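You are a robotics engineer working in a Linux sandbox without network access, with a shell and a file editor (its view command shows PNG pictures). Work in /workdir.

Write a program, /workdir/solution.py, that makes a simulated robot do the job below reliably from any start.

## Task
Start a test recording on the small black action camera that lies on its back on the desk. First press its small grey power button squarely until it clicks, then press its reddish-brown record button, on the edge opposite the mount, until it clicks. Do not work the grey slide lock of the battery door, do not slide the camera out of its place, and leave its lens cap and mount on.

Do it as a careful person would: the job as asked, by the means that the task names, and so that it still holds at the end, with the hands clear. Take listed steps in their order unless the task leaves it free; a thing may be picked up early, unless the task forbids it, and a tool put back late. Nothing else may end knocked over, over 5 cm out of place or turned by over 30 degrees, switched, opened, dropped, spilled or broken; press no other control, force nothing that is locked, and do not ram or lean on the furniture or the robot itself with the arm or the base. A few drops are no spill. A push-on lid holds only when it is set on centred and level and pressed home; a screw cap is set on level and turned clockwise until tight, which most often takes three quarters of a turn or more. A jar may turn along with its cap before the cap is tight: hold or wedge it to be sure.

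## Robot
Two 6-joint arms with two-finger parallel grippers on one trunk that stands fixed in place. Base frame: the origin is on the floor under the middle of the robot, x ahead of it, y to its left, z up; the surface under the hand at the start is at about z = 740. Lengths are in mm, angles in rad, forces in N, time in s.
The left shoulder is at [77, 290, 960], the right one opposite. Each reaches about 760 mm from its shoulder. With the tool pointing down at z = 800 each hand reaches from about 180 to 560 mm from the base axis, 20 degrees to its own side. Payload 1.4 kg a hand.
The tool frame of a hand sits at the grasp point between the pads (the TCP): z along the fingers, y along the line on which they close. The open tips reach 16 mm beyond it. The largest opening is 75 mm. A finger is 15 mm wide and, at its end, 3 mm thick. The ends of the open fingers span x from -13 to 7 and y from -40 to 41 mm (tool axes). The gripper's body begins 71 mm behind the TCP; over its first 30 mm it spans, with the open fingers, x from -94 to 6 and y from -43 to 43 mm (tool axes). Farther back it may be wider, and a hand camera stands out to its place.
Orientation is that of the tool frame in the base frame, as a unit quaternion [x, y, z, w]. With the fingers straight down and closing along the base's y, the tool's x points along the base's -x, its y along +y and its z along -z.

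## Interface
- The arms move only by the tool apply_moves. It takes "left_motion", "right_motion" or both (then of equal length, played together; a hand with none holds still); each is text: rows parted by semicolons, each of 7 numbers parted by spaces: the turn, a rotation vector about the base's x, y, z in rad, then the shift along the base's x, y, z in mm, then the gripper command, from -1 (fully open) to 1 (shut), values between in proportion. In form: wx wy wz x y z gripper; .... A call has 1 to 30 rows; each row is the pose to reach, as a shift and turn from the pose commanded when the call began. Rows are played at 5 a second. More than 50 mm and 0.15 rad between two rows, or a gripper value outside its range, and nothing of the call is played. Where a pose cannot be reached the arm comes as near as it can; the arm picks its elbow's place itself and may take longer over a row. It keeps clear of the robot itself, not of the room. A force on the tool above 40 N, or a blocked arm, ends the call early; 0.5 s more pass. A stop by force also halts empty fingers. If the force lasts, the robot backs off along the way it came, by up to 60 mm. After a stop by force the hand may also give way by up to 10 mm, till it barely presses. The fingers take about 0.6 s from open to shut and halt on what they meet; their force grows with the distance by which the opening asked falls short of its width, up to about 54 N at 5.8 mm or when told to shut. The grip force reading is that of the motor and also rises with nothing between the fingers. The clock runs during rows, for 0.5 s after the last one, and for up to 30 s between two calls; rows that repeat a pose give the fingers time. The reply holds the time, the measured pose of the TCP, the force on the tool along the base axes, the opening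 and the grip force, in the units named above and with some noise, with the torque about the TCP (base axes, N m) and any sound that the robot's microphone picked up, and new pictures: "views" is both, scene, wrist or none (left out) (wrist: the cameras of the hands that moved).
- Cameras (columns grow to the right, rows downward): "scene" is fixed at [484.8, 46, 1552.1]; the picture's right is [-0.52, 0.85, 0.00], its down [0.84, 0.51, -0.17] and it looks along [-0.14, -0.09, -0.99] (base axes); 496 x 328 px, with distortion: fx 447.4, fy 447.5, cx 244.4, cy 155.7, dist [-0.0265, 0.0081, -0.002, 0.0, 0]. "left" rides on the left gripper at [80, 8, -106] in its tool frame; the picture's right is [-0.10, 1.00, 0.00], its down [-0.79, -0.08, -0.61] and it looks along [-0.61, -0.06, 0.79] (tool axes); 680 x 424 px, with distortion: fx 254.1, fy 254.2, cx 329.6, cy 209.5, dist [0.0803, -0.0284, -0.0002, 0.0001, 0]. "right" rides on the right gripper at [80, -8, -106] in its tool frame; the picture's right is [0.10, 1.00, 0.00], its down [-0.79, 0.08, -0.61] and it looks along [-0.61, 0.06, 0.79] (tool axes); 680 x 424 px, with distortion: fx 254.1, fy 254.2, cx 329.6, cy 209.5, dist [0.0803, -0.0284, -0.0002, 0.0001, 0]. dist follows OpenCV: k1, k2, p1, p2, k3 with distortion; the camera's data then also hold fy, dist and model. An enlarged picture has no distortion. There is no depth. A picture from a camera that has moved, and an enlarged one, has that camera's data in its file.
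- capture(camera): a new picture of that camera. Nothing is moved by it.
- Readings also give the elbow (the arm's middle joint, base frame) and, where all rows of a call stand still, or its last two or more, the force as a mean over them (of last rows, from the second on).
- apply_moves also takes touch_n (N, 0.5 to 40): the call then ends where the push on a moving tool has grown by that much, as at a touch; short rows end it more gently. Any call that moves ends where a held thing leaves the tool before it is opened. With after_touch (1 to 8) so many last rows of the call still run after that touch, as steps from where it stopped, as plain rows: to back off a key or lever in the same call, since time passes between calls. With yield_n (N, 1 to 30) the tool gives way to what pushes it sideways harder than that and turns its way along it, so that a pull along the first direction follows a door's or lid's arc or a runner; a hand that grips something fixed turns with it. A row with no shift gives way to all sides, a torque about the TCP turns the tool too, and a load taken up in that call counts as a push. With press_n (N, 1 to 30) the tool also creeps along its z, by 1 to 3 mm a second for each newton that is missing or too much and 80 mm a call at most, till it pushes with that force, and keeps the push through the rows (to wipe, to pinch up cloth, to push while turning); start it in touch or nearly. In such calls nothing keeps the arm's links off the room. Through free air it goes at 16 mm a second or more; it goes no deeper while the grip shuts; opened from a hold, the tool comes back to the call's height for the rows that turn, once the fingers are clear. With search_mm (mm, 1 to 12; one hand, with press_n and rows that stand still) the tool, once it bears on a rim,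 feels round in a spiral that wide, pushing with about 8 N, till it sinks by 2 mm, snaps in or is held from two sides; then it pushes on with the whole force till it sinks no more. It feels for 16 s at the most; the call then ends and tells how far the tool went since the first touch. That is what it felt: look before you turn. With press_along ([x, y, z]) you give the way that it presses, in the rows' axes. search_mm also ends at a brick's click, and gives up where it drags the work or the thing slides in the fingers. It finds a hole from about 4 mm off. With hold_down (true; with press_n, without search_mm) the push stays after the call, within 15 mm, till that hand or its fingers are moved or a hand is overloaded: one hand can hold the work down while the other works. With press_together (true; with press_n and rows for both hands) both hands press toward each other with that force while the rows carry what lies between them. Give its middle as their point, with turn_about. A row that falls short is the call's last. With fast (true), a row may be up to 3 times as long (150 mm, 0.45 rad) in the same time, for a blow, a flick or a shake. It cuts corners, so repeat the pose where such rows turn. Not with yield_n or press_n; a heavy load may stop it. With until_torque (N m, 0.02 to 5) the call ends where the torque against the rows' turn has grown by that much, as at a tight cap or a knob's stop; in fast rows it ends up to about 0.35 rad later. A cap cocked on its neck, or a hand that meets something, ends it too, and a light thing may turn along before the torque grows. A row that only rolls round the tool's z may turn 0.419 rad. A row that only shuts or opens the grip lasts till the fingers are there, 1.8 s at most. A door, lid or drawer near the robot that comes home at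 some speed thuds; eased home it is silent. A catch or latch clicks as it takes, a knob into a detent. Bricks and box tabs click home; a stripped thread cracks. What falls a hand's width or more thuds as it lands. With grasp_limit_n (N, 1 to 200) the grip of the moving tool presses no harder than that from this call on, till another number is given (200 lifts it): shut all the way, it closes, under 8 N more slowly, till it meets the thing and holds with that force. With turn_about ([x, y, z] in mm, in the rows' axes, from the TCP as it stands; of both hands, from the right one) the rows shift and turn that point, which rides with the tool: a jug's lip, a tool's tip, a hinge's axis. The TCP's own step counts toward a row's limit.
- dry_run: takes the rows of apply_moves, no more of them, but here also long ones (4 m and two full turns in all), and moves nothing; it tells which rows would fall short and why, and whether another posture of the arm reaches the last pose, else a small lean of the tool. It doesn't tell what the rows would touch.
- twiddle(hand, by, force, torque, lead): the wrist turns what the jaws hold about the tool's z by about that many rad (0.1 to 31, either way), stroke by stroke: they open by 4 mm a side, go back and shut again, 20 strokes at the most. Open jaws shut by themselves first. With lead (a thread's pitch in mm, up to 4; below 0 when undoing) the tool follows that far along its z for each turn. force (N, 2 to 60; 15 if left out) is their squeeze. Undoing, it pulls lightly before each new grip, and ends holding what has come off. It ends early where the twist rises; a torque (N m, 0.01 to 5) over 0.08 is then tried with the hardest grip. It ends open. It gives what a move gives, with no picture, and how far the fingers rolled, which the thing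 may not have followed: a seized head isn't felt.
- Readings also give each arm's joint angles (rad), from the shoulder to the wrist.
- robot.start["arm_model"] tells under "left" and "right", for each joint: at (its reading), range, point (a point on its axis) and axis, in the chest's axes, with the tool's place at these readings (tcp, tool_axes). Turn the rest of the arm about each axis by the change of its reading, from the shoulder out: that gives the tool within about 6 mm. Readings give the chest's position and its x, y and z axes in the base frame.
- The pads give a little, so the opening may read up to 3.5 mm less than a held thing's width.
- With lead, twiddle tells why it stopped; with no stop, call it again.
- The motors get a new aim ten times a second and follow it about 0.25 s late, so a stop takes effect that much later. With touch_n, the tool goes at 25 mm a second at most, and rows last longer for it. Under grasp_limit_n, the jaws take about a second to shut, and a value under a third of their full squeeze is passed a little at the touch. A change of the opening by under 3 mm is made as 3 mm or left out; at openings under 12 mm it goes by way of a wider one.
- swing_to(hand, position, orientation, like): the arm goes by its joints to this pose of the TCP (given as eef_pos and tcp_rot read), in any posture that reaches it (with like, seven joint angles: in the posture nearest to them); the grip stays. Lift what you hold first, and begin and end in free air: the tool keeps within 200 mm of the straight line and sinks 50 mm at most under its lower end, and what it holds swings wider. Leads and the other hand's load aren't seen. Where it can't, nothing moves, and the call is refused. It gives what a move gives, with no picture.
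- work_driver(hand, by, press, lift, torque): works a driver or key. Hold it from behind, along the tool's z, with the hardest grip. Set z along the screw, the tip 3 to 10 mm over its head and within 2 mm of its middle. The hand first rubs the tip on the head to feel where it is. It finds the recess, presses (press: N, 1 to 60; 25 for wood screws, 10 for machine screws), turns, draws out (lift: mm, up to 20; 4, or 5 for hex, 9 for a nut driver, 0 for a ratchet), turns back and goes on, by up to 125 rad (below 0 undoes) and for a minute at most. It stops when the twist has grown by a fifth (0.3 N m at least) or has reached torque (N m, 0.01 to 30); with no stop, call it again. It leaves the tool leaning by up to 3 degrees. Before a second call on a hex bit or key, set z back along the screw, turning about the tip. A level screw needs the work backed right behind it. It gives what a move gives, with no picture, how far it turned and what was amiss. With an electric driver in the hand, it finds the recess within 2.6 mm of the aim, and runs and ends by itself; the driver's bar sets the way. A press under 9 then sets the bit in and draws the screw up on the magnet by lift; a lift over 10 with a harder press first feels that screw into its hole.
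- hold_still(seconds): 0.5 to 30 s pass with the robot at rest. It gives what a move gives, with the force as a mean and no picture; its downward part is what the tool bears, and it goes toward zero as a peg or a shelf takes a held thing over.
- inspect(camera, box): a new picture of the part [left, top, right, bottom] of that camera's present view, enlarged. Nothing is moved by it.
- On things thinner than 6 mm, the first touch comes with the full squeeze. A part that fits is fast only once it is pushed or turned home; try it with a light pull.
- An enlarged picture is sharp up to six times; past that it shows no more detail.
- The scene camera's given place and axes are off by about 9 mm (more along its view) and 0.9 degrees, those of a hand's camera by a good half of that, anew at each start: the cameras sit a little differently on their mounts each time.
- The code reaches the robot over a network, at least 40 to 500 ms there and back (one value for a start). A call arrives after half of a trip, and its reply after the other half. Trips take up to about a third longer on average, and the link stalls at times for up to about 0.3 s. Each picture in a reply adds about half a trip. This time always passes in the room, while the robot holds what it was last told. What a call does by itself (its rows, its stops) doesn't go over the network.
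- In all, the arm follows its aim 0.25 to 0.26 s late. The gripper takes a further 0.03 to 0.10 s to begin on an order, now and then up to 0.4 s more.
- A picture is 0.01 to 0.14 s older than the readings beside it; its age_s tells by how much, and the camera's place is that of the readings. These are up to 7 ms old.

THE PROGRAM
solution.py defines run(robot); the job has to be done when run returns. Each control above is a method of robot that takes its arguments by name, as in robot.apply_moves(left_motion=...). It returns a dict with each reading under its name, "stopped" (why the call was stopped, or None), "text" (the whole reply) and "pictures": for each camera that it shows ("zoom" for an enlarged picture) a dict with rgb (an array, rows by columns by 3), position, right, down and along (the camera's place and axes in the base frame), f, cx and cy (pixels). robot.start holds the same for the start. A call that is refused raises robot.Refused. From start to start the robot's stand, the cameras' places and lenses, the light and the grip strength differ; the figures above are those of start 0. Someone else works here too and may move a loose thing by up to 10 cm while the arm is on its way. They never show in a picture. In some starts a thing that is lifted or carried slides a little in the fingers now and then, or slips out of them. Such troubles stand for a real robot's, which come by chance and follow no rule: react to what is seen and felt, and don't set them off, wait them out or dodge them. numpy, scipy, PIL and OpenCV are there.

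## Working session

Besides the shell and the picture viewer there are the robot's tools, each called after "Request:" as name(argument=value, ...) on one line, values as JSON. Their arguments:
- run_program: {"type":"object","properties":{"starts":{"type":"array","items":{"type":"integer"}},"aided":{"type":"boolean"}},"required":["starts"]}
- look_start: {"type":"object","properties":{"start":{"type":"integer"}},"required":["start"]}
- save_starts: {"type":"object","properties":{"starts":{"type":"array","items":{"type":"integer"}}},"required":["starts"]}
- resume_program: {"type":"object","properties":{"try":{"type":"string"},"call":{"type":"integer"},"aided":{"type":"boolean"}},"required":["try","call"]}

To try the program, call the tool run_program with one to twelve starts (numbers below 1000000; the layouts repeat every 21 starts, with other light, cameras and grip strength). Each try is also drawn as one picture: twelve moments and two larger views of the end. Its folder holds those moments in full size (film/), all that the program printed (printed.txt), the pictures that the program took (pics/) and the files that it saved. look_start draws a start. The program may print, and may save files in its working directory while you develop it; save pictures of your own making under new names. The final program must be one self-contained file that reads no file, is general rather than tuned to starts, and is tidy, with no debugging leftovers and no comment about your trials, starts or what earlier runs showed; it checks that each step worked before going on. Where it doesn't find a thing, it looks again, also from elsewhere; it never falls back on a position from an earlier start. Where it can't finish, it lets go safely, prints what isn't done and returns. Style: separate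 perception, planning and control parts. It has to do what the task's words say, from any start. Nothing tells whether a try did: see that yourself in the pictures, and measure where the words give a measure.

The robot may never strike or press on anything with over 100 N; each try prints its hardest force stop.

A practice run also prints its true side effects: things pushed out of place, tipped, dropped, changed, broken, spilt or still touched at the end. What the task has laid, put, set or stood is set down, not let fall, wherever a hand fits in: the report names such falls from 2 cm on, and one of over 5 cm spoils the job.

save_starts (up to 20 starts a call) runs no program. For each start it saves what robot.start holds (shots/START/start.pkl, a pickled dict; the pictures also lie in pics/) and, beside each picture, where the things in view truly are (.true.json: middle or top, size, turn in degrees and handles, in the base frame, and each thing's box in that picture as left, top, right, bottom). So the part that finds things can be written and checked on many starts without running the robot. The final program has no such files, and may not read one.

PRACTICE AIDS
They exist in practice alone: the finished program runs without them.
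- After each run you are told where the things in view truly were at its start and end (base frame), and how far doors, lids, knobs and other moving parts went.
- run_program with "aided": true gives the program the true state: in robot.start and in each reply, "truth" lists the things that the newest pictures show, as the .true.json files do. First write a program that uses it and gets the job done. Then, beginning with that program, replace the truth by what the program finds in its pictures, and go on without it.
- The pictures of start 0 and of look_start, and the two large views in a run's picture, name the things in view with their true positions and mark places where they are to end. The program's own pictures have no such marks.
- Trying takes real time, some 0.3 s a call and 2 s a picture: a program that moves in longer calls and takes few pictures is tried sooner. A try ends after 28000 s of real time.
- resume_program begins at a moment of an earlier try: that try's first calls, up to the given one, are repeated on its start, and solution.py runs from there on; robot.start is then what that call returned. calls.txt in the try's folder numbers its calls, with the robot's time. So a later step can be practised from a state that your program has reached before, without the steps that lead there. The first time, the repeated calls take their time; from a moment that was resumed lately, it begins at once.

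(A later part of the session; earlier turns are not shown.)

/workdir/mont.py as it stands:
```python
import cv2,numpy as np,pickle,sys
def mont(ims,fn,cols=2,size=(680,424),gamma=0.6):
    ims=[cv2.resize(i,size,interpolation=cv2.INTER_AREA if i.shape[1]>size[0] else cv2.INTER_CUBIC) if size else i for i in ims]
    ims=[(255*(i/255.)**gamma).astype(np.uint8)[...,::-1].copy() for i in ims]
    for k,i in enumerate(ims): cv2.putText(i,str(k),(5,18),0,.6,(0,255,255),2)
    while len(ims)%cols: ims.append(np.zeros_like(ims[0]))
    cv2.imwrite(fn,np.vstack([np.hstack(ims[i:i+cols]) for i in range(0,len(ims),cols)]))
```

```bash
cd /workdir && cat src/d_control.py
```

```text
# ---------------------------------------------------------------------------------------
# Control
# ---------------------------------------------------------------------------------------

# The joints are soft: each trails its aim by its friction, and gives under a load.
JOINT_LAG = np.array([3, 12, 8, 3, 5, 4]) * 1e-3
JOINT_STIFFNESS = np.array([80, 80, 80, 20, 15, 15]) * 1e3      # N mm per rad
SHOULDER = 1
SMOOTH_JOINTS = [0, SHOULDER, 3]          # the elbow moves in jerks, so fine steps leave it still
PRESS_FORCES = (1, 2, 3, 4.5, 6.5, 9, 12, 16, 21, 27)
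PINCH_FORCES = (5, 8, 12, 17, 23, 30)
ATTEMPTS = 6


class Setback(Exception):
    """A step did not work; the job goes on from a safe place."""


class Link:
    """Passes calls to the robot, keeps its latest readings and listens for clicks."""

    def __init__(self, robot):
        self.robot, self.readings, self.clicked = robot, dict(robot.start), False

    def call(self, control, **arguments):
        reply = getattr(self.robot, control)(**arguments)
        self.readings.update(reply)
        self.clicked |= "click" in reply["text"]
        return reply


class Eye:
    """One of the robot's cameras; carrier() gives the pose of what it rides on."""

    def __init__(self, link, name, carrier=lambda: Pose(np.eye(3), np.zeros(3))):
        self.link, self.name, self.carrier = link, name, carrier
        self.lens = View(link.robot.start["pictures"][name])
        self.mount = carrier().inverse() @ self.lens.pose

    def as_at_start(self, point):
        return (self.lens.pose @ (self.carrier() @ self.mount).inverse())(point)

    def faces(self, point):
        return self.lens.shows(self.lens.project(self.as_at_start(point)))

    def look_at(self, point, radius):
        box = self.lens.box_around(self.as_at_start(point), radius)
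        return View(self.link.call("inspect", camera=self.name, box=box)["pictures"]["zoom"])

    def scan(self):
        """The action camera's pose, from enlarged pictures of the desk; None if it is not seen."""
        for place in search_places():
            if any(self.faces(place + 80 * way) for way in (X, -X, Y, -Y)):
                score, guess = likely_poses(self.look_at(place, 230), place, 110, 1)[0]
                seen = score > 0.3 and camera_around(self.look_at(guess.t, 100), guess.t, 30)
                if seen:
                    return seen.pose
        return None


class Arm:
    def __init__(self, link, hand):
        start = link.robot.start
        self.link, self.hand = link, hand
        self.model = Kinematics(start["arm_model"][hand], Pose(np.transpose(start["chest axes"]), start["chest position"]))
        self.eye = Eye(link, hand, lambda: self.pose)
        self.aim, self.aim_known = self.pose, True      # rows count from the commanded pose
        self.opening = FULL_OPENING
        self.finger_offset = None                       # the tool as seen, in the tool's frame as read

    def read(self, name):
        return np.array(self.link.readings[f"{self.hand}_{name}"])

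    @property
    def pose(self):
        return Pose(Rotation.from_quat(self.read("tcp_rot")).as_matrix(), self.read("eef_pos"))

    @property
    def fingers(self):
        return self.pose @ self.finger_offset

    def jacobians(self):
        """Of the tool's pose, and of the fingertip's place."""
        of_tool = self.model.forward(self.read("joint angles")[self.model.free])[1]
        return of_tool, of_tool[:3] + np.cross(of_tool[3:].T, self.pose.R @ FINGERTIP).T

    def go(self, *waypoints, stride=30, rest=1, **options):
        """Command the tool along straight lines through the waypoints."""
        poses = [self.aim]
        for waypoint in waypoints:
            begin, way = poses[-1], poses[-1].way_to(waypoint)
            count = int(max(np.linalg.norm(way[:3]) / stride, np.linalg.norm(way[3:]) / 0.13)) + 1
            poses += [begin.moved(way[:3] * k / count, way[3:] * k / count) for k in range(1, count + 1)]
        poses = poses[1:] + poses[-1:] * rest
        grip = 1 - 2 * self.opening / FULL_OPENING
        for first in range(0, len(poses), 30):
            part = poses[first:first + 30]
            rows = [np.r_[np.roll(self.aim.way_to(pose), 3), grip] for pose in part]
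            text = ";".join(" ".join(f"{value:.5f}" for value in row) for row in rows)
            stopped = self.link.call("apply_moves", **{self.hand + "_motion": text}, **options)["stopped"]
            if stopped:
                self.aim, self.aim_known = self.pose, False
                raise Setback(f"the {self.hand} arm was stopped: {stopped}")
            self.aim = part[-1]

    def set_opening(self, opening, force=200):
        self.opening = opening
        self.go(self.aim, rest=5, grasp_limit_n=force)

    def park(self):
        parking = parking_pose(self.hand)
        if np.linalg.norm(self.aim.way_to(parking)) > 0.1:
            self.go(parking)
        if not self.aim_known:
            self.link.call("swing_to", hand=self.hand, position=parking.t.tolist(),
                           orientation=Rotation.from_matrix(parking.R).as_quat().tolist(),
                           like=self.read("joint angles").tolist())
            self.aim_known = True

    def reach(self, target):
        """Move straight to the target: take up each joint's lag first, and keep ahead by it."""
        jacobian, pose = self.jacobians()[0], self.pose
        lead = jacobian @ np.clip(np.linalg.solve(jacobian, pose.way_to(target)), -JOINT_LAG, JOINT_LAG)
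        self.go(pose.moved(lead[:3], lead[3:]), target.moved(lead[:3], lead[3:]), stride=10)

    def lead_by(self, angles, stride):
        """Put each joint's aim this far ahead of where the joint stands."""
        way = self.jacobians()[0] @ angles
        self.go(self.pose.moved(way[:3], way[3:]), stride=stride)

    def creep(self, shift, stride):
        """Shift the fingertip by a few mm. A joint that sticks is led farther each time."""
        of_tool, of_tip = self.jacobians()
        steps = np.zeros(6)
        steps[SMOOTH_JOINTS] = np.linalg.solve(of_tip[:, SMOOTH_JOINTS], shift)
        lead, way = np.linalg.solve(of_tool, self.pose.way_to(self.aim)), np.sign(steps)
        needed = np.abs(steps) * np.linalg.norm(of_tip, axis=0) > 0.25
        moving = way * np.maximum(np.abs(steps) + JOINT_LAG, way * lead + np.minimum(np.abs(steps), 0.003))
        self.lead_by(np.where(needed, moving, np.clip(lead, -JOINT_LAG / 3, JOINT_LAG / 3)), stride)

    def push(self, force):
        """Bear on what the fingertip touches with this force vector."""
        angles = self.jacobians()[1].T @ force / JOINT_STIFFNESS
        angles[SHOULDER] += np.sign(angles[SHOULDER]) * JOINT_LAG[SHOULDER]
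        self.lead_by(angles, stride=1)

    def measure_fingers(self):
        shots = []
        for opening in (FULL_OPENING, 0):
            self.set_opening(opening)
            shots.append((self.eye.look_at(self.pose(5 * Z), 62), opening))
        seen = fit_fingers(shots, self.eye.mount.inverse())
        if seen.score > 0.7:
            self.finger_offset = self.eye.mount @ seen.pose
        return self.finger_offset is not None

    def look_past_fingers(self, point, radius):
        view = self.eye.look_at(point, radius)
        for hull in finger_hulls(self.read("width")):
            view.ignore(self.fingers(hull))
        return view


class Job:
    def __init__(self, robot):
        self.link = Link(robot)
        self.arms = {hand: Arm(self.link, hand) for hand in SIDES}
        self.scene = Eye(self.link, "scene")
        self.arm = self.goal = None       # of the button that is being worked
        self.camera = self.view = None    # the action camera's pose, and the view that showed it
        self.power_tried = self.on = self.recording = False
        self.standby = None               # the display before the record button was pressed

    def search(self):
        """Find the action camera from above the scene, else through each hand's camera."""
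        for arm in self.arms.values():
            arm.park()
        self.camera = self.scene.scan()
        for hand, arm in self.arms.items():
            if self.camera is None:
                self.arm = arm
                arm.go(lookout_pose(hand))
                self.camera = arm.eye.scan()
                if self.camera is None:
                    arm.park()
        if self.camera is None:
            raise Setback("the camera is not to be seen")

    def take_aim(self, goals, opening):
        """Hover over the goal with the camera in view, following it if it has been moved."""
        for _ in range(4):
            if self.camera is None:
                self.search()
            expected, self.camera = self.camera, None
            models = {hand: arm.model for hand, arm in self.arms.items()}
            plan = choose_plan(goals, expected, models, self.arm and self.arm.hand)
            if plan is None:
                raise Setback("the camera is out of reach")
            if self.arm and self.arm.hand != plan.hand:
                self.arm.park()
            self.arm, self.goal = self.arms[plan.hand], plan.goal
            self.arm.go(expected @ self.goal.moved(Z * HOVER))
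            self.know_fingers()
            if self.arm.opening != opening:
                self.arm.set_opening(opening)
            view = self.arm.look_past_fingers(expected.t, 140)
            seen = camera_around(view, expected.t, 120)
            if seen:
                self.camera = seen.pose
                way = expected.way_to(seen.pose)
                if np.linalg.norm(way[:2]) < 40 and abs(way[5]) < 0.25:
                    return self.reach(HOVER - 15)
        raise Setback("the hand finds the camera in no steady place")

    def know_fingers(self):
        """Measure the fingers once, before another background if they do not stand out."""
        spot = self.arm.aim
        for shift in (0 * Z, -60 * X + 20 * Z, -120 * X + 40 * Z):
            if self.arm.finger_offset is not None:
                break
            self.arm.go(spot.moved(shift))
            if self.arm.measure_fingers():
                self.arm.go(spot)
        if self.arm.finger_offset is None:
            raise Setback("the fingers are not to be made out")

    def track(self):
        """Look at the camera again, which is to be about where it last was."""
        self.view = self.arm.look_past_fingers(self.camera.t, 65)
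        seen = fit_camera(self.view, self.camera)
        if not is_camera(seen):
            seen = camera_near(self.view, self.camera)
        if seen is None:
            raise Setback("the camera is no longer where it was")
        self.camera = seen.pose

    def offset(self):
        """From its goal to the fingertip, in the camera's frame."""
        return (self.camera.inverse() @ self.arm.fingers)(FINGERTIP) - self.goal(FINGERTIP)

    def reach(self, height):
        self.arm.reach(self.camera @ self.goal.moved(Z * height) @ self.arm.finger_offset.inverse())
        self.track()

    def lower(self, height, tolerance, lowest):
        """Creep down to this height over the goal, and to within the tolerance of its x and y.

        The shoulder is never asked to reverse, so each sideways step also sinks a little.
        """
        for _ in range(14):
            offset = self.offset()
            aside, above = offset[:2], offset[2] - height
            if above < 1.2 and np.all(np.abs(aside) < tolerance):
                return
            if offset[2] < lowest or np.any(np.abs(aside) > 1.5 * np.array(tolerance) + 0.4 * (offset[2] - lowest)):
                break
            drop = max(min(above, max(5, 0.5 * above)), 0.5 * np.linalg.norm(aside))
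            self.arm.creep(self.camera.R @ -np.r_[aside, drop], stride=max(0.7, offset[2] / 3))
            self.track()
        raise Setback("the fingers did not get to their place")

    def display(self):
        return display_image(self.view, self.camera)

    def press_power(self):
        self.reach(42)
        self.reach(28)
        self.lower(4, (1.5, 1.5), lowest=0.5)
        self.lower(0, (2.5, 2.5), lowest=-2)
        self.power_tried, self.link.clicked = True, False
        for force in PRESS_FORCES:
            if is_lit(self.display()):
                break
            offset = self.offset()
            if np.linalg.norm(offset[:2]) > 4 or offset[2] < -3.5:
                raise Setback("the fingertip has left the power button")
            self.arm.push(-force * self.camera.R[:, 2])
            if self.link.clicked:
                break
            self.track()
        self.reach(HOVER - 15)

    def pinch_record(self):
        self.reach(PINCH_DEPTH + 40)
        self.reach(PINCH_DEPTH + 28)
        self.lower(PINCH_DEPTH + 4, (2.5, 1.3), lowest=PINCH_DEPTH - 1)
        self.lower(0, (3.5, 3), lowest=-4)
        self.link.clicked = False
        for force in PINCH_FORCES:
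            self.arm.set_opening(0, force)
            if self.link.clicked:
                break
        self.arm.set_opening(PINCH_OPENING)
        self.reach(HOVER - 15)

    def switch_on(self):
        self.take_aim(power_goals, 0)
        if not (self.power_tried and is_lit(self.display())):
            self.press_power()
        self.on = is_lit(self.display())
        if not self.on:
            raise Setback("the display stays dark")

    def shows_recording(self):
        """Whether the display has left the text that it showed on standby."""
        display = self.display()
        if not is_lit(display):
            self.on, self.standby = False, None
            raise Setback("the display has gone dark")
        if self.standby is None:
            self.standby = display
        return not same_text(display, self.standby)

    def start_recording(self):
        self.take_aim(record_goals, PINCH_OPENING)
        if not self.shows_recording():
            self.pinch_record()
        self.recording = self.shows_recording()
        if not self.recording:
            raise Setback("the display still shows standby")

    def withdraw(self):
        """Let go, rise clear of the camera and park."""
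        arm = self.arm
        if arm is None:
            return
        if arm.opening == 0 and arm.read("width") > 10:
            arm.set_opening(PINCH_OPENING)
        rise = FACE_HEIGHT + HOVER - arm.pose.t[2]
        if rise > 0:
            arm.reach(arm.pose.moved(Z * rise))
        arm.park()

    def carry_out(self):
        for _ in range(ATTEMPTS):
            try:
                self.withdraw()
                if not self.on:
                    self.switch_on()
                self.start_recording()
                return
            except (Setback, self.link.robot.Refused) as setback:
                print("Setback:", setback)


def run(robot):
    job = Job(robot)
    try:
        job.carry_out()
    finally:
        for _ in range(3):
            try:
                job.withdraw()
                break
            except (Setback, robot.Refused) as setback:
                print("Setback:", setback)
    if job.recording:
        print("Done: the camera is on and recording.")
    elif job.on:
        print("Not done: the camera is on, but no recording was started.")
    else:
        print("Not done: the camera was not switched on, and no recording was started.")
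```

```bash
cd /workdir && cat src/x_click.py src/z_dev.py; cat dv.py show.py disp.py; ls runs
```

```text
def run(robot):
    np.set_printoptions(suppress=True, precision=1, linewidth=200)
    j = Job(robot)
    def state(tag):
        heard = j.link.clicked; j.link.clicked = False
        r = robot.capture(camera="left"); j.track(); d = j.display()
        t = [t for t in r["truth"] if t["name"] == "camera power button"]
        print(tag, j.offset(), j.arm.read("contact_force"), "click" * heard, "LIT" * bool(is_lit(d)), t and {k: v for k, v in t[0].items() if k not in ("name", "size", "centre", "axis", "foot_top_z", "handles")} and str(t[0])[-0:0], t and [v for k, v in t[0].items() if "slid" in k or k in ("at", "now", "joint")])
        return heard
    j.take_aim(power_goals, 0)
    for rep in range(2):
        j.reach(42); j.reach(28); j.lower(5, (1.5, 1.5), lowest=1.5); state("gate")
        for f in np.arange(0.4, 6, 0.3):
            j.arm.push(-f * j.camera.R[:, 2])
            if state("push %.1f" % f): break
        if rep:
            for f in (6, 9, 13, 18):
                j.arm.push(-f * j.camera.R[:, 2]); state("push %.1f" % f)
        j.reach(60); state("up")
    j.withdraw()


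np.set_printoptions(suppress=True, precision=1, linewidth=200)
_lines = []
def _wrap(cls, name, after):
    f = getattr(cls, name)
    def g(self, *a, **k):
        r = f(self, *a, **k); after(self, r, *a); return r
    setattr(cls, name, g)
def _tr(j, r):
    a = j.arm; tool = j.camera.inverse() @ a.fingers
    f = fit_camera(j.view, j.camera); d = j.display()
    _lines.append(f"tip {j.offset()} rot {np.degrees(j.goal.way_to(tool)[3:])} {f.score:.2f} {np.array(f.parts)} F {a.read('contact_force')} lead {1e3 * np.linalg.solve(a.jacobians()[0], a.pose.way_to(a.aim))} lit {np.percentile(d, 97) / np.percentile(d, 25):.2f}"
        + ("" if j.standby is None else " ncc %.2f" % cv2.matchTemplate(d - d.mean(1, keepdims=True), (j.standby - j.standby.mean(1, keepdims=True))[5:-5, 5:-5], cv2.TM_CCOEFF_NORMED).max()))
_wrap(Job, "track", _tr)
_wrap(Job, "search", lambda j, r: _lines.append(f"SEARCH {j.camera.t}"))
_wrap(Job, "lower", lambda j, r, *a: _lines.append(f"LOWERED {a[0]} {j.offset()}"))
_wrap(Job, "take_aim", lambda j, r, *a: _lines.append(f"AIM {j.arm.hand} {np.degrees(np.arccos(-j.goal.R[2, 2])):.0f} {j.camera.t}"))
_wrap(Arm, "measure_fingers", lambda a, r: _lines.append(f"FINGERS {r and a.finger_offset.t} {r and np.degrees(rotvec(a.finger_offset.R))}"))
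_wrap(Arm, "push", lambda a, r, f: _lines.append(f"PUSH {np.linalg.norm(f):.1f} F {a.read('contact_force')} click {a.link.clicked}"))
_wrap(Arm, "set_opening", lambda a, r, *x: len(x) > 1 and _lines.append(f"PINCH {x[1]} w {a.read('width')} f {a.read('finger_force')} click {a.link.clicked}"))
_run = run
def run(robot):
    import pickle, traceback
    log = []
    class Proxy:
        start = robot.start
        Refused = robot.Refused
        def __getattr__(self, name):
            def call(**kw):
                r = getattr(robot, name)(**kw)
                log.append((name, kw, r))
                if r.get("heard"): _lines.append("HEARD " + str(r["heard"]))
                return r
            return call
    try:
        _run(Proxy())
    except Exception:
        traceback.print_exc()
    pickle.dump((robot.start, log), open("log.pkl", "wb"))
    open("trace.txt", "w").write("\n".join(_lines) + "\n"); _lines.clear()
from P import *
import pickle,sys
from mont import mont
np.set_printoptions(suppress=True,linewidth=200,precision=2)
def load(d):
    st,log=pickle.load(open(d+'/log.pkl','rb'));rd=dict(st);out=[]
    for n,k,r in log:
        rd={**rd,**r}
        if n=='inspect': out.append(dict(cam=k['camera'],pic=r['pictures']['zoom'],rd=rd))
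    return st,log,out
def rpose(rd,h='left'): return Pose(Rotation.from_quat(rd[h+'_tcp_rot']).as_matrix(),rd[h+'_eef_pos'])
def over(pic,items,k=1,gamma=.6):
    v=View(pic);im=(255*(pic['rgb']/255.)**gamma).astype(np.uint8);im=cv2.resize(im,None,fx=k,fy=k,interpolation=cv2.INTER_CUBIC)
    for P,c in items:
        for p in v.project(P): cv2.circle(im,tuple(int(x) for x in np.round(((p+.5)*k-.5)*16)),20,c,-1,cv2.LINE_AA,4)
    return im
def cam_pts(v,pose): return pose(camera_outline(pose.inverse()(v.eye)).points)
import sys,pickle
from mont import *
st,log=pickle.load(open(sys.argv[1]+'/log.pkl','rb'))
ims=[r['pictures']['zoom']['rgb'] for n,k,r in log if n=='inspect']
idx=[int(a) for a in sys.argv[2:]] or range(len(ims))
print(len(ims))
mont([ims[i] for i in idx],'pics/z.png',cols=2 if len(idx)<=6 else 4,size=(680,424) if len(idx)<=6 else (400,250))
import sys,pickle
from mont import *
ims=[]
for d in sys.argv[1:]:
    st,log=pickle.load(open(d+'/log.pkl','rb'));last=None;want=False
    for n,k,r in log:
        if 'click' in r['text']: ims.append(last);want=True
        if n=='inspect':
            last=r['pictures']['zoom']['rgb']
            if want: ims.append(last);want=False
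mont(ims,'pics/z.png',cols=4,size=(400,250))
002_start1
004_start0
005_start0
006_start1
006_start2
007_start3
007_start4
007_start5
007_start7
007_start8
007_start9
008_start0
009_start1
010_start1
010_start3
011_start2
011_start3
011_start4
012_start3
012_start5
```

Request:
run_program(starts=[3,2], aided=true)

```text
start 3: the program ran to its end; ended at 95 s after 79 calls; force stops 0; side effects: none; picture: runs/013_start3/film.png
truly, at the start (base frame, mm): camera power button middle [520.0, 42.0, 768.0], slid to -0.0 (shut 0.0, open 1.0); camera record button middle [515.0, 9.0, 752.0], slid to -0.0 (shut 0.0, open 1.0); fitted adhesive base middle [502.0, 88.0, 758.0], turned -6.0 degrees; mount buckle middle [503.0, 81.0, 757.0], turned to 0.0 degrees (shut 0.0, open 50.0); black lens cap middle [483.0, 26.0, 771.0], turned -3.0 degrees; tilting camera mount middle [501.0, 66.0, 756.0], turned -3.0 degrees; action camera middle [499.0, 34.0, 757.0], turned -3.0 degrees; mount thumb screw middle [524.0, 68.0, 757.0], turned to 0.0 degrees (shut 0.0, open 180.0); camera battery door middle [533.0, 31.0, 754.0], turned to 0.2 degrees (shut 0.0, open 90.0); black storage case zip middle [570.0, -245.0, 767.0], slid to 0.0 (shut 104.0, open 0.0); blue storage case zip middle [635.0, 107.0, 766.0], slid to 104.0 (shut 104.0, open 0.0); housing buckle middle [645.0, -131.0, 757.0], turned to 0.0 degrees (shut 0.0, open -50.0); parcel scale tare button middle [584.0, 365.0, 759.0], slid to -0.0 (shut 0.0, open 2.0); housing thumb screw middle [650.0, -105.0, 757.0], turned to 0.0 degrees (shut 0.0, open 180.0); black storage case middle [643.0, -284.0, 758.0], turned -80.0 degrees; blue storage case lid middle [704.0, 154.0, 799.0], turned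 to -0.0 degrees (shut 0.0, open 180.0)
truly, at the end (base frame, mm): camera power button middle [521.0, 42.0, 765.0], slid to -0.0 (shut 0.0, open 1.0); camera record button middle [515.0, 8.0, 752.0], slid to -0.0 (shut 0.0, open 1.0); black storage case zip middle [570.0, -245.0, 767.0], slid to 0.0 (shut 104.0, open 0.0); parcel scale tare button middle [584.0, 365.0, 759.0], slid to -0.0 (shut 0.0, open 2.0); fitted adhesive base middle [503.0, 87.0, 758.0], turned -6.0 degrees; mount buckle middle [504.0, 80.0, 757.0], turned to 0.3 degrees (shut 0.0, open 50.0); tilting camera mount middle [502.0, 65.0, 756.0], turned -3.0 degrees; black lens cap middle [484.0, 26.0, 770.0], turned -3.0 degrees; mount thumb screw middle [525.0, 67.0, 756.0], turned to 0.0 degrees (shut 0.0, open 180.0); action camera middle [500.0, 33.0, 755.0], turned -3.0 degrees; battery door slide lock middle [534.0, 41.0, 763.0], slid to 0.0 (shut 0.0, open 5.0); black storage case middle [643.0, -284.0, 758.0], turned -80.0 degrees; steel pin middle [651.0, -322.0, 747.0], turned -70.0 degrees; camera battery door middle [534.0, 30.0, 752.0], turned to 0.2 degrees (shut 0.0, open 90.0); blue storage case zip middle [635.0, 107.0, 766.0], slid to 104.0 (shut 104.0, open 0.0); contents leaflet middle [664.0, -227.0, 740.0], its own corners [[612.0, -189.0, 740.0], [611.0, -263.0, 740.0], [716.0, -264.0, 740.0], [717.0, -190.0, 741.0]], 100% lying open
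truly, parts that move: camera power button slides from 0 (shut) to 1 (open) mm: -0 at the start, -0 to 1.2 on the way, -0 at the end; camera record button slides from 0 (shut) to 1 (open) mm: -0 at the start, -0 to -0 on the way, -0 at the end; mount buckle turns from 0 (shut) to 50 (open) degrees: 0 at the start, 0 to 0.3 on the way, 0.3 at the end; mount thumb screw turns from 0 (shut) to 180 (open) degrees: 0 at the start, 0 to 0 on the way, 0 at the end; camera battery door turns from 0 (shut) to 90 (open) degrees: 0.2 at the start, 0.2 to 0.2 on the way, 0.2 at the end; black storage case zip slides from 104 (shut) to 0 (open) mm: 0 at the start, 0 to 0 on the way, 0 at the end; blue storage case zip slides from 104 (shut) to 0 (open) mm: 104 at the start, 104 to 104 on the way, 104 at the end; housing buckle turns from 0 (shut) to -50 (open) degrees: 0 at the start, 0 to 0 on the way, 0 at the end
gate [1.1 0.1 3.9] [ 1.3 -0.5  1.2]    [-0.0]
push 0.4 [-0.2  0.4  1. ] [-1.6 -0.2  0.3]    [-0.0]
push 0.7 [-1.3  0.7 -0.2] [ 3.3 -2.3  2. ]  LIT  [0.4]
push 1.0 [-1.6  0.8 -0.2] [-9.7  5.   2.2] click   [-0.0]
up [ 0.4  3.4 57. ] [-0.5  0.8 -1.7]    [-0.0]
gate [1.1 0.2 0.2] [1.  0.1 1.3]    [-0.0]
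push 0.4 [1.1 0.7 0.3] [-0.6  0.8  1.3] click LIT  [-0.0]
push 6.0 [ 1.3  0.8 -1.5] [-1.5  0.8  7.4] click   [1.2]
push 9.0 [ 1.  1. -1.] [ 1.2 -0.3 11. ]    [1.2]
push 13.0 [ 1.3  1.  -1.2] [-2.5  0.6 16.3]    [1.2]
push 18.0 [ 1.6  1.4 -1.4] [-4.6  1.2 22.1] click   [1.2]
up [-2.5  1.5 48.1] [ 3.6 -3.1 -1.9] click   [-0.0]

start 2: the program ran to its end; ended at 99 s after 80 calls; force stops 0; side effects: none; picture: runs/013_start2/film.png
truly, at the start (base frame, mm): black lens cap middle [533.0, 26.0, 771.0], turned -3.0 degrees; black storage case zip middle [620.0, -245.0, 767.0], slid to 0.0 (shut 104.0, open 0.0); action camera middle [549.0, 34.0, 757.0], turned -3.0 degrees; fitted adhesive base middle [552.0, 88.0, 758.0], turned -6.0 degrees; mount buckle middle [553.0, 81.0, 757.0], turned to 0.0 degrees (shut 0.0, open 50.0); tilting camera mount middle [551.0, 66.0, 756.0], turned -3.0 degrees; mount thumb screw middle [574.0, 68.0, 757.0], turned to 0.0 degrees (shut 0.0, open 180.0); housing buckle middle [695.0, -131.0, 757.0], turned to 0.0 degrees (shut 0.0, open -50.0); housing thumb screw middle [700.0, -105.0, 757.0], turned to 0.0 degrees (shut 0.0, open 180.0); black storage case middle [693.0, -284.0, 758.0], turned -80.0 degrees; contents leaflet middle [714.0, -227.0, 740.0], its own corners [[662.0, -189.0, 740.0], [661.0, -263.0, 740.0], [766.0, -264.0, 740.0], [767.0, -190.0, 741.0]], 100% lying open; steel pin middle [701.0, -322.0, 747.0], turned -70.0 degrees; grey lens cloth middle [728.0, -122.0, 741.0], its own corners [[678.0, -53.0, 741.0], [672.0, -186.0, 743.0], [777.0, -191.0, 742.0], [784.0, -57.0, 741.0]], 100% lying open; clear cloth sleeve middle [728.0, -117.0, 741.0]; clear dive housing middle [732.0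, -112.0, 764.0], turned -78.0 degrees; housing latch middle [731.0, -69.0, 754.0], turned to -0.0 degrees (shut 0.0, open 80.0)
truly, at the end (base frame, mm): camera power button middle [577.0, 37.0, 768.0], slid to -0.0 (shut 0.0, open 1.0); camera record button middle [569.0, 4.0, 752.0], slid to -0.0 (shut 0.0, open 1.0); black storage case zip middle [620.0, -245.0, 767.0], slid to 0.0 (shut 104.0, open 0.0); fitted adhesive base middle [560.0, 84.0, 758.0], turned -9.0 degrees; parcel scale tare button middle [634.0, 365.0, 759.0], slid to -0.0 (shut 0.0, open 2.0); mount buckle middle [561.0, 77.0, 757.0], turned to 0.4 degrees (shut 0.0, open 50.0); tilting camera mount middle [558.0, 62.0, 756.0], turned -6.0 degrees; black lens cap middle [538.0, 23.0, 771.0], turned -6.0 degrees; mount thumb screw middle [581.0, 63.0, 756.0], turned to 0.0 degrees (shut 0.0, open 180.0); action camera middle [555.0, 30.0, 757.0], turned -6.0 degrees; battery door slide lock middle [589.0, 36.0, 766.0], slid to -0.0 (shut 0.0, open 5.0)
truly, parts that move: black storage case zip slides from 104 (shut) to 0 (open) mm: 0 at the start, 0 to 0 on the way, 0 at the end; mount buckle turns from 0 (shut) to 50 (open) degrees: 0 at the start, 0 to 0.4 on the way, 0.4 at the end; mount thumb screw turns from 0 (shut) to 180 (open) degrees: 0 at the start, 0 to 0 on the way, 0 at the end; housing buckle turns from 0 (shut) to -50 (open) degrees: 0 at the start, 0 to 0 on the way, 0 at the end; housing thumb screw turns from 0 (shut) to 180 (open) degrees: 0 at the start, 0 to 0 on the way, 0 at the end; housing latch turns from 0 (shut) to 80 (open) degrees: -0 at the start, -0 to -0 on the way, -0 at the end; parcel scale tare button slides from 0 (shut) to 2 (open) mm: -0 at the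 start, -0 to -0 on the way, -0 at the end; camera power button slides from 0 (shut) to 1 (open) mm: -0 at the start, -0 to 1.2 on the way, -0 at the end
gate [-0.   0.1  3.3] [-6.1  3.4  1.5]    [-0.0]
push 0.4 [-1.1  0.5  0.5] [-3.8  2.9  1.1]    [-0.0]
push 0.7 [-0.9  0.6 -0.1] [-0.8  0.8  2.2] click LIT  [-0.0]
up [ 1.7  0.  55.2] [-7.3  2.9 -2.3]  LIT  [-0.0]
gate [-1.2  1.2  2.3] [-3.4  1.8  0.9]  LIT  [-0.0]
push 0.4 [-2.8  1.5 -0.1] [-6.2  3.5  0.7]  LIT  [-0.0]
push 0.7 [-2.6  1.  -0.4] [ 1.2 -0.3  2.7] click   [0.4]
push 6.0 [-2.6  1.3 -1.7] [ 0.7 -0.3  7.8] click   [1.2]
push 9.0 [-2.9  1.4 -1.8] [-5.   2.  11.6]    [1.2]
push 13.0 [-3.   1.4 -2.1] [-8.8  4.3 17.5]    [1.2]
push 18.0 [-2.9  1.8 -2. ] [-3.1  0.3 23. ]    [1.2]
up [ 6.9  2.9 54.7] [-1.1 -0.5 -1.1] click LIT  [-0.0]
```

```bash
cd /workdir && ls runs/013_start3 runs/013_start3/pics | head -80; cut -c1-220 runs/013_start3/calls.txt | sed -n 18,80p
```

```text
runs/013_start3:
calls.txt
film
film.png
pics
printed.txt
solution.py

runs/013_start3/pics:
000_left.json
000_left.png
000_right.json
000_right.png
000_scene.json
000_scene.png
003_zoom.json
003_zoom.png
004_zoom.json
004_zoom.png
009_zoom.json
009_zoom.png
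012_zoom.json
012_zoom.png
014_zoom.json
014_zoom.png
016_zoom.json
016_zoom.png
019_zoom.json
019_zoom.png
021_zoom.json
021_zoom.png
023_zoom.json
023_zoom.png
026_zoom.json
026_zoom.png
028_zoom.json
028_zoom.png
030_zoom.json
030_zoom.png
031_left.json
031_left.png
032_zoom.json
032_zoom.png
035_left.json
035_left.png
036_zoom.json
036_zoom.png
038_left.json
038_left.png
039_zoom.json
039_zoom.png
042_left.json
042_left.png
043_zoom.json
043_zoom.png
045_zoom.json
045_zoom.png
046_left.json
046_left.png
047_zoom.json
047_zoom.png
050_zoom.json
050_zoom.png
052_zoom.json
052_zoom.png
054_zoom.json
054_zoom.png
056_zoom.json
056_zoom.png
059_zoom.json
059_zoom.png
061_zoom.json
061_zoom.png
063_zoom.json
063_zoom.png
065_left.json
065_left.png
066_zoom.json
066_zoom.png
068_left.json
18 23.8 s inspect
19 25.2 s apply_moves
20 25.4 s inspect
21 26.9 s apply_moves
22 27.1 s inspect
23 28.5 s apply_moves
24 28.7 s inspect
25 30.2 s apply_moves
26 30.4 s inspect
27 30.7 s capture
28 31.0 s inspect
29 32.9 s apply_moves
30 33.1 s capture
31 33.4 s inspect
32 35.7 s apply_moves
33 35.9 s capture
34 36.2 s inspect
35 38.0 s apply_moves
36 38.2 s capture
37 38.6 s inspect
38 41.4 s apply_moves
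39 41.6 s inspect
40 42.0 s capture
41 42.3 s inspect
42 44.2 s apply_moves
43 44.4 s inspect
44 46.0 s apply_moves
45 46.2 s inspect
46 47.7 s apply_moves
47 47.9 s inspect
48 49.1 s apply_moves
49 49.4 s inspect
50 50.6 s apply_moves
51 50.8 s inspect
52 52.1 s apply_moves
53 52.3 s inspect
54 54.3 s apply_moves
55 54.5 s inspect
56 54.9 s capture
57 55.2 s inspect
58 57.0 s apply_moves
59 57.2 s capture
60 57.5 s inspect
61 64.4 s apply_moves
62 65.3 s apply_moves
63 65.5 s capture
64 65.9 s inspect
65 70.7 s apply_moves
66 70.9 s capture
67 71.2 s inspect
68 76.9 s apply_moves
69 77.1 s capture
70 77.4 s inspect
71 84.0 s apply_moves
72 84.2 s capture
73 84.6 s inspect
74 89.2 s apply_moves
75 89.4 s inspect
76 89.9 s capture
77 90.2 s inspect
78 91.8 s apply_moves
79 95.4 s apply_moves
```

```bash
cd /workdir && cat mont.py && python - <<'E'
from mont import *
from PIL import Image
import numpy as np, glob
for r in ('013_start3','013_start2'):
    fs=sorted(glob.glob(f'runs/{r}/pics/*_zoom.png'))
    print([f[-12:-9] for f in fs])
    ims=[np.array(Image.open(f).convert('RGB')) for f in fs[-20:]]
    mont(ims,f'pics/{r}.png',cols=5,size=(340,212))
E
```

```text
import cv2,numpy as np,pickle,sys
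def mont(ims,fn,cols=2,size=(680,424),gamma=0.6):
    ims=[cv2.resize(i,size,interpolation=cv2.INTER_AREA if i.shape[1]>size[0] else cv2.INTER_CUBIC) if size else i for i in ims]
    ims=[(255*(i/255.)**gamma).astype(np.uint8)[...,::-1].copy() for i in ims]
    for k,i in enumerate(ims): cv2.putText(i,str(k),(5,18),0,.6,(0,255,255),2)
    while len(ims)%cols: ims.append(np.zeros_like(ims[0]))
    cv2.imwrite(fn,np.vstack([np.hstack(ims[i:i+cols]) for i in range(0,len(ims),cols)]))
['003', '004', '009', '012', '014', '016', '019', '021', '023', '026', '028', '030', '032', '036', '039', '043', '045', '047', '050', '052', '054', '056', '059', '061', '063', '066', '069', '074', '078', '082', '086', '089', '091']
['003', '004', '009', '012', '014', '016', '019', '021', '024', '026', '028', '030', '033', '036', '040', '042', '044', '047', '049', '051', '054', '056', '058', '061', '063', '066', '070', '075', '079', '083', '088', '091', '093']
```

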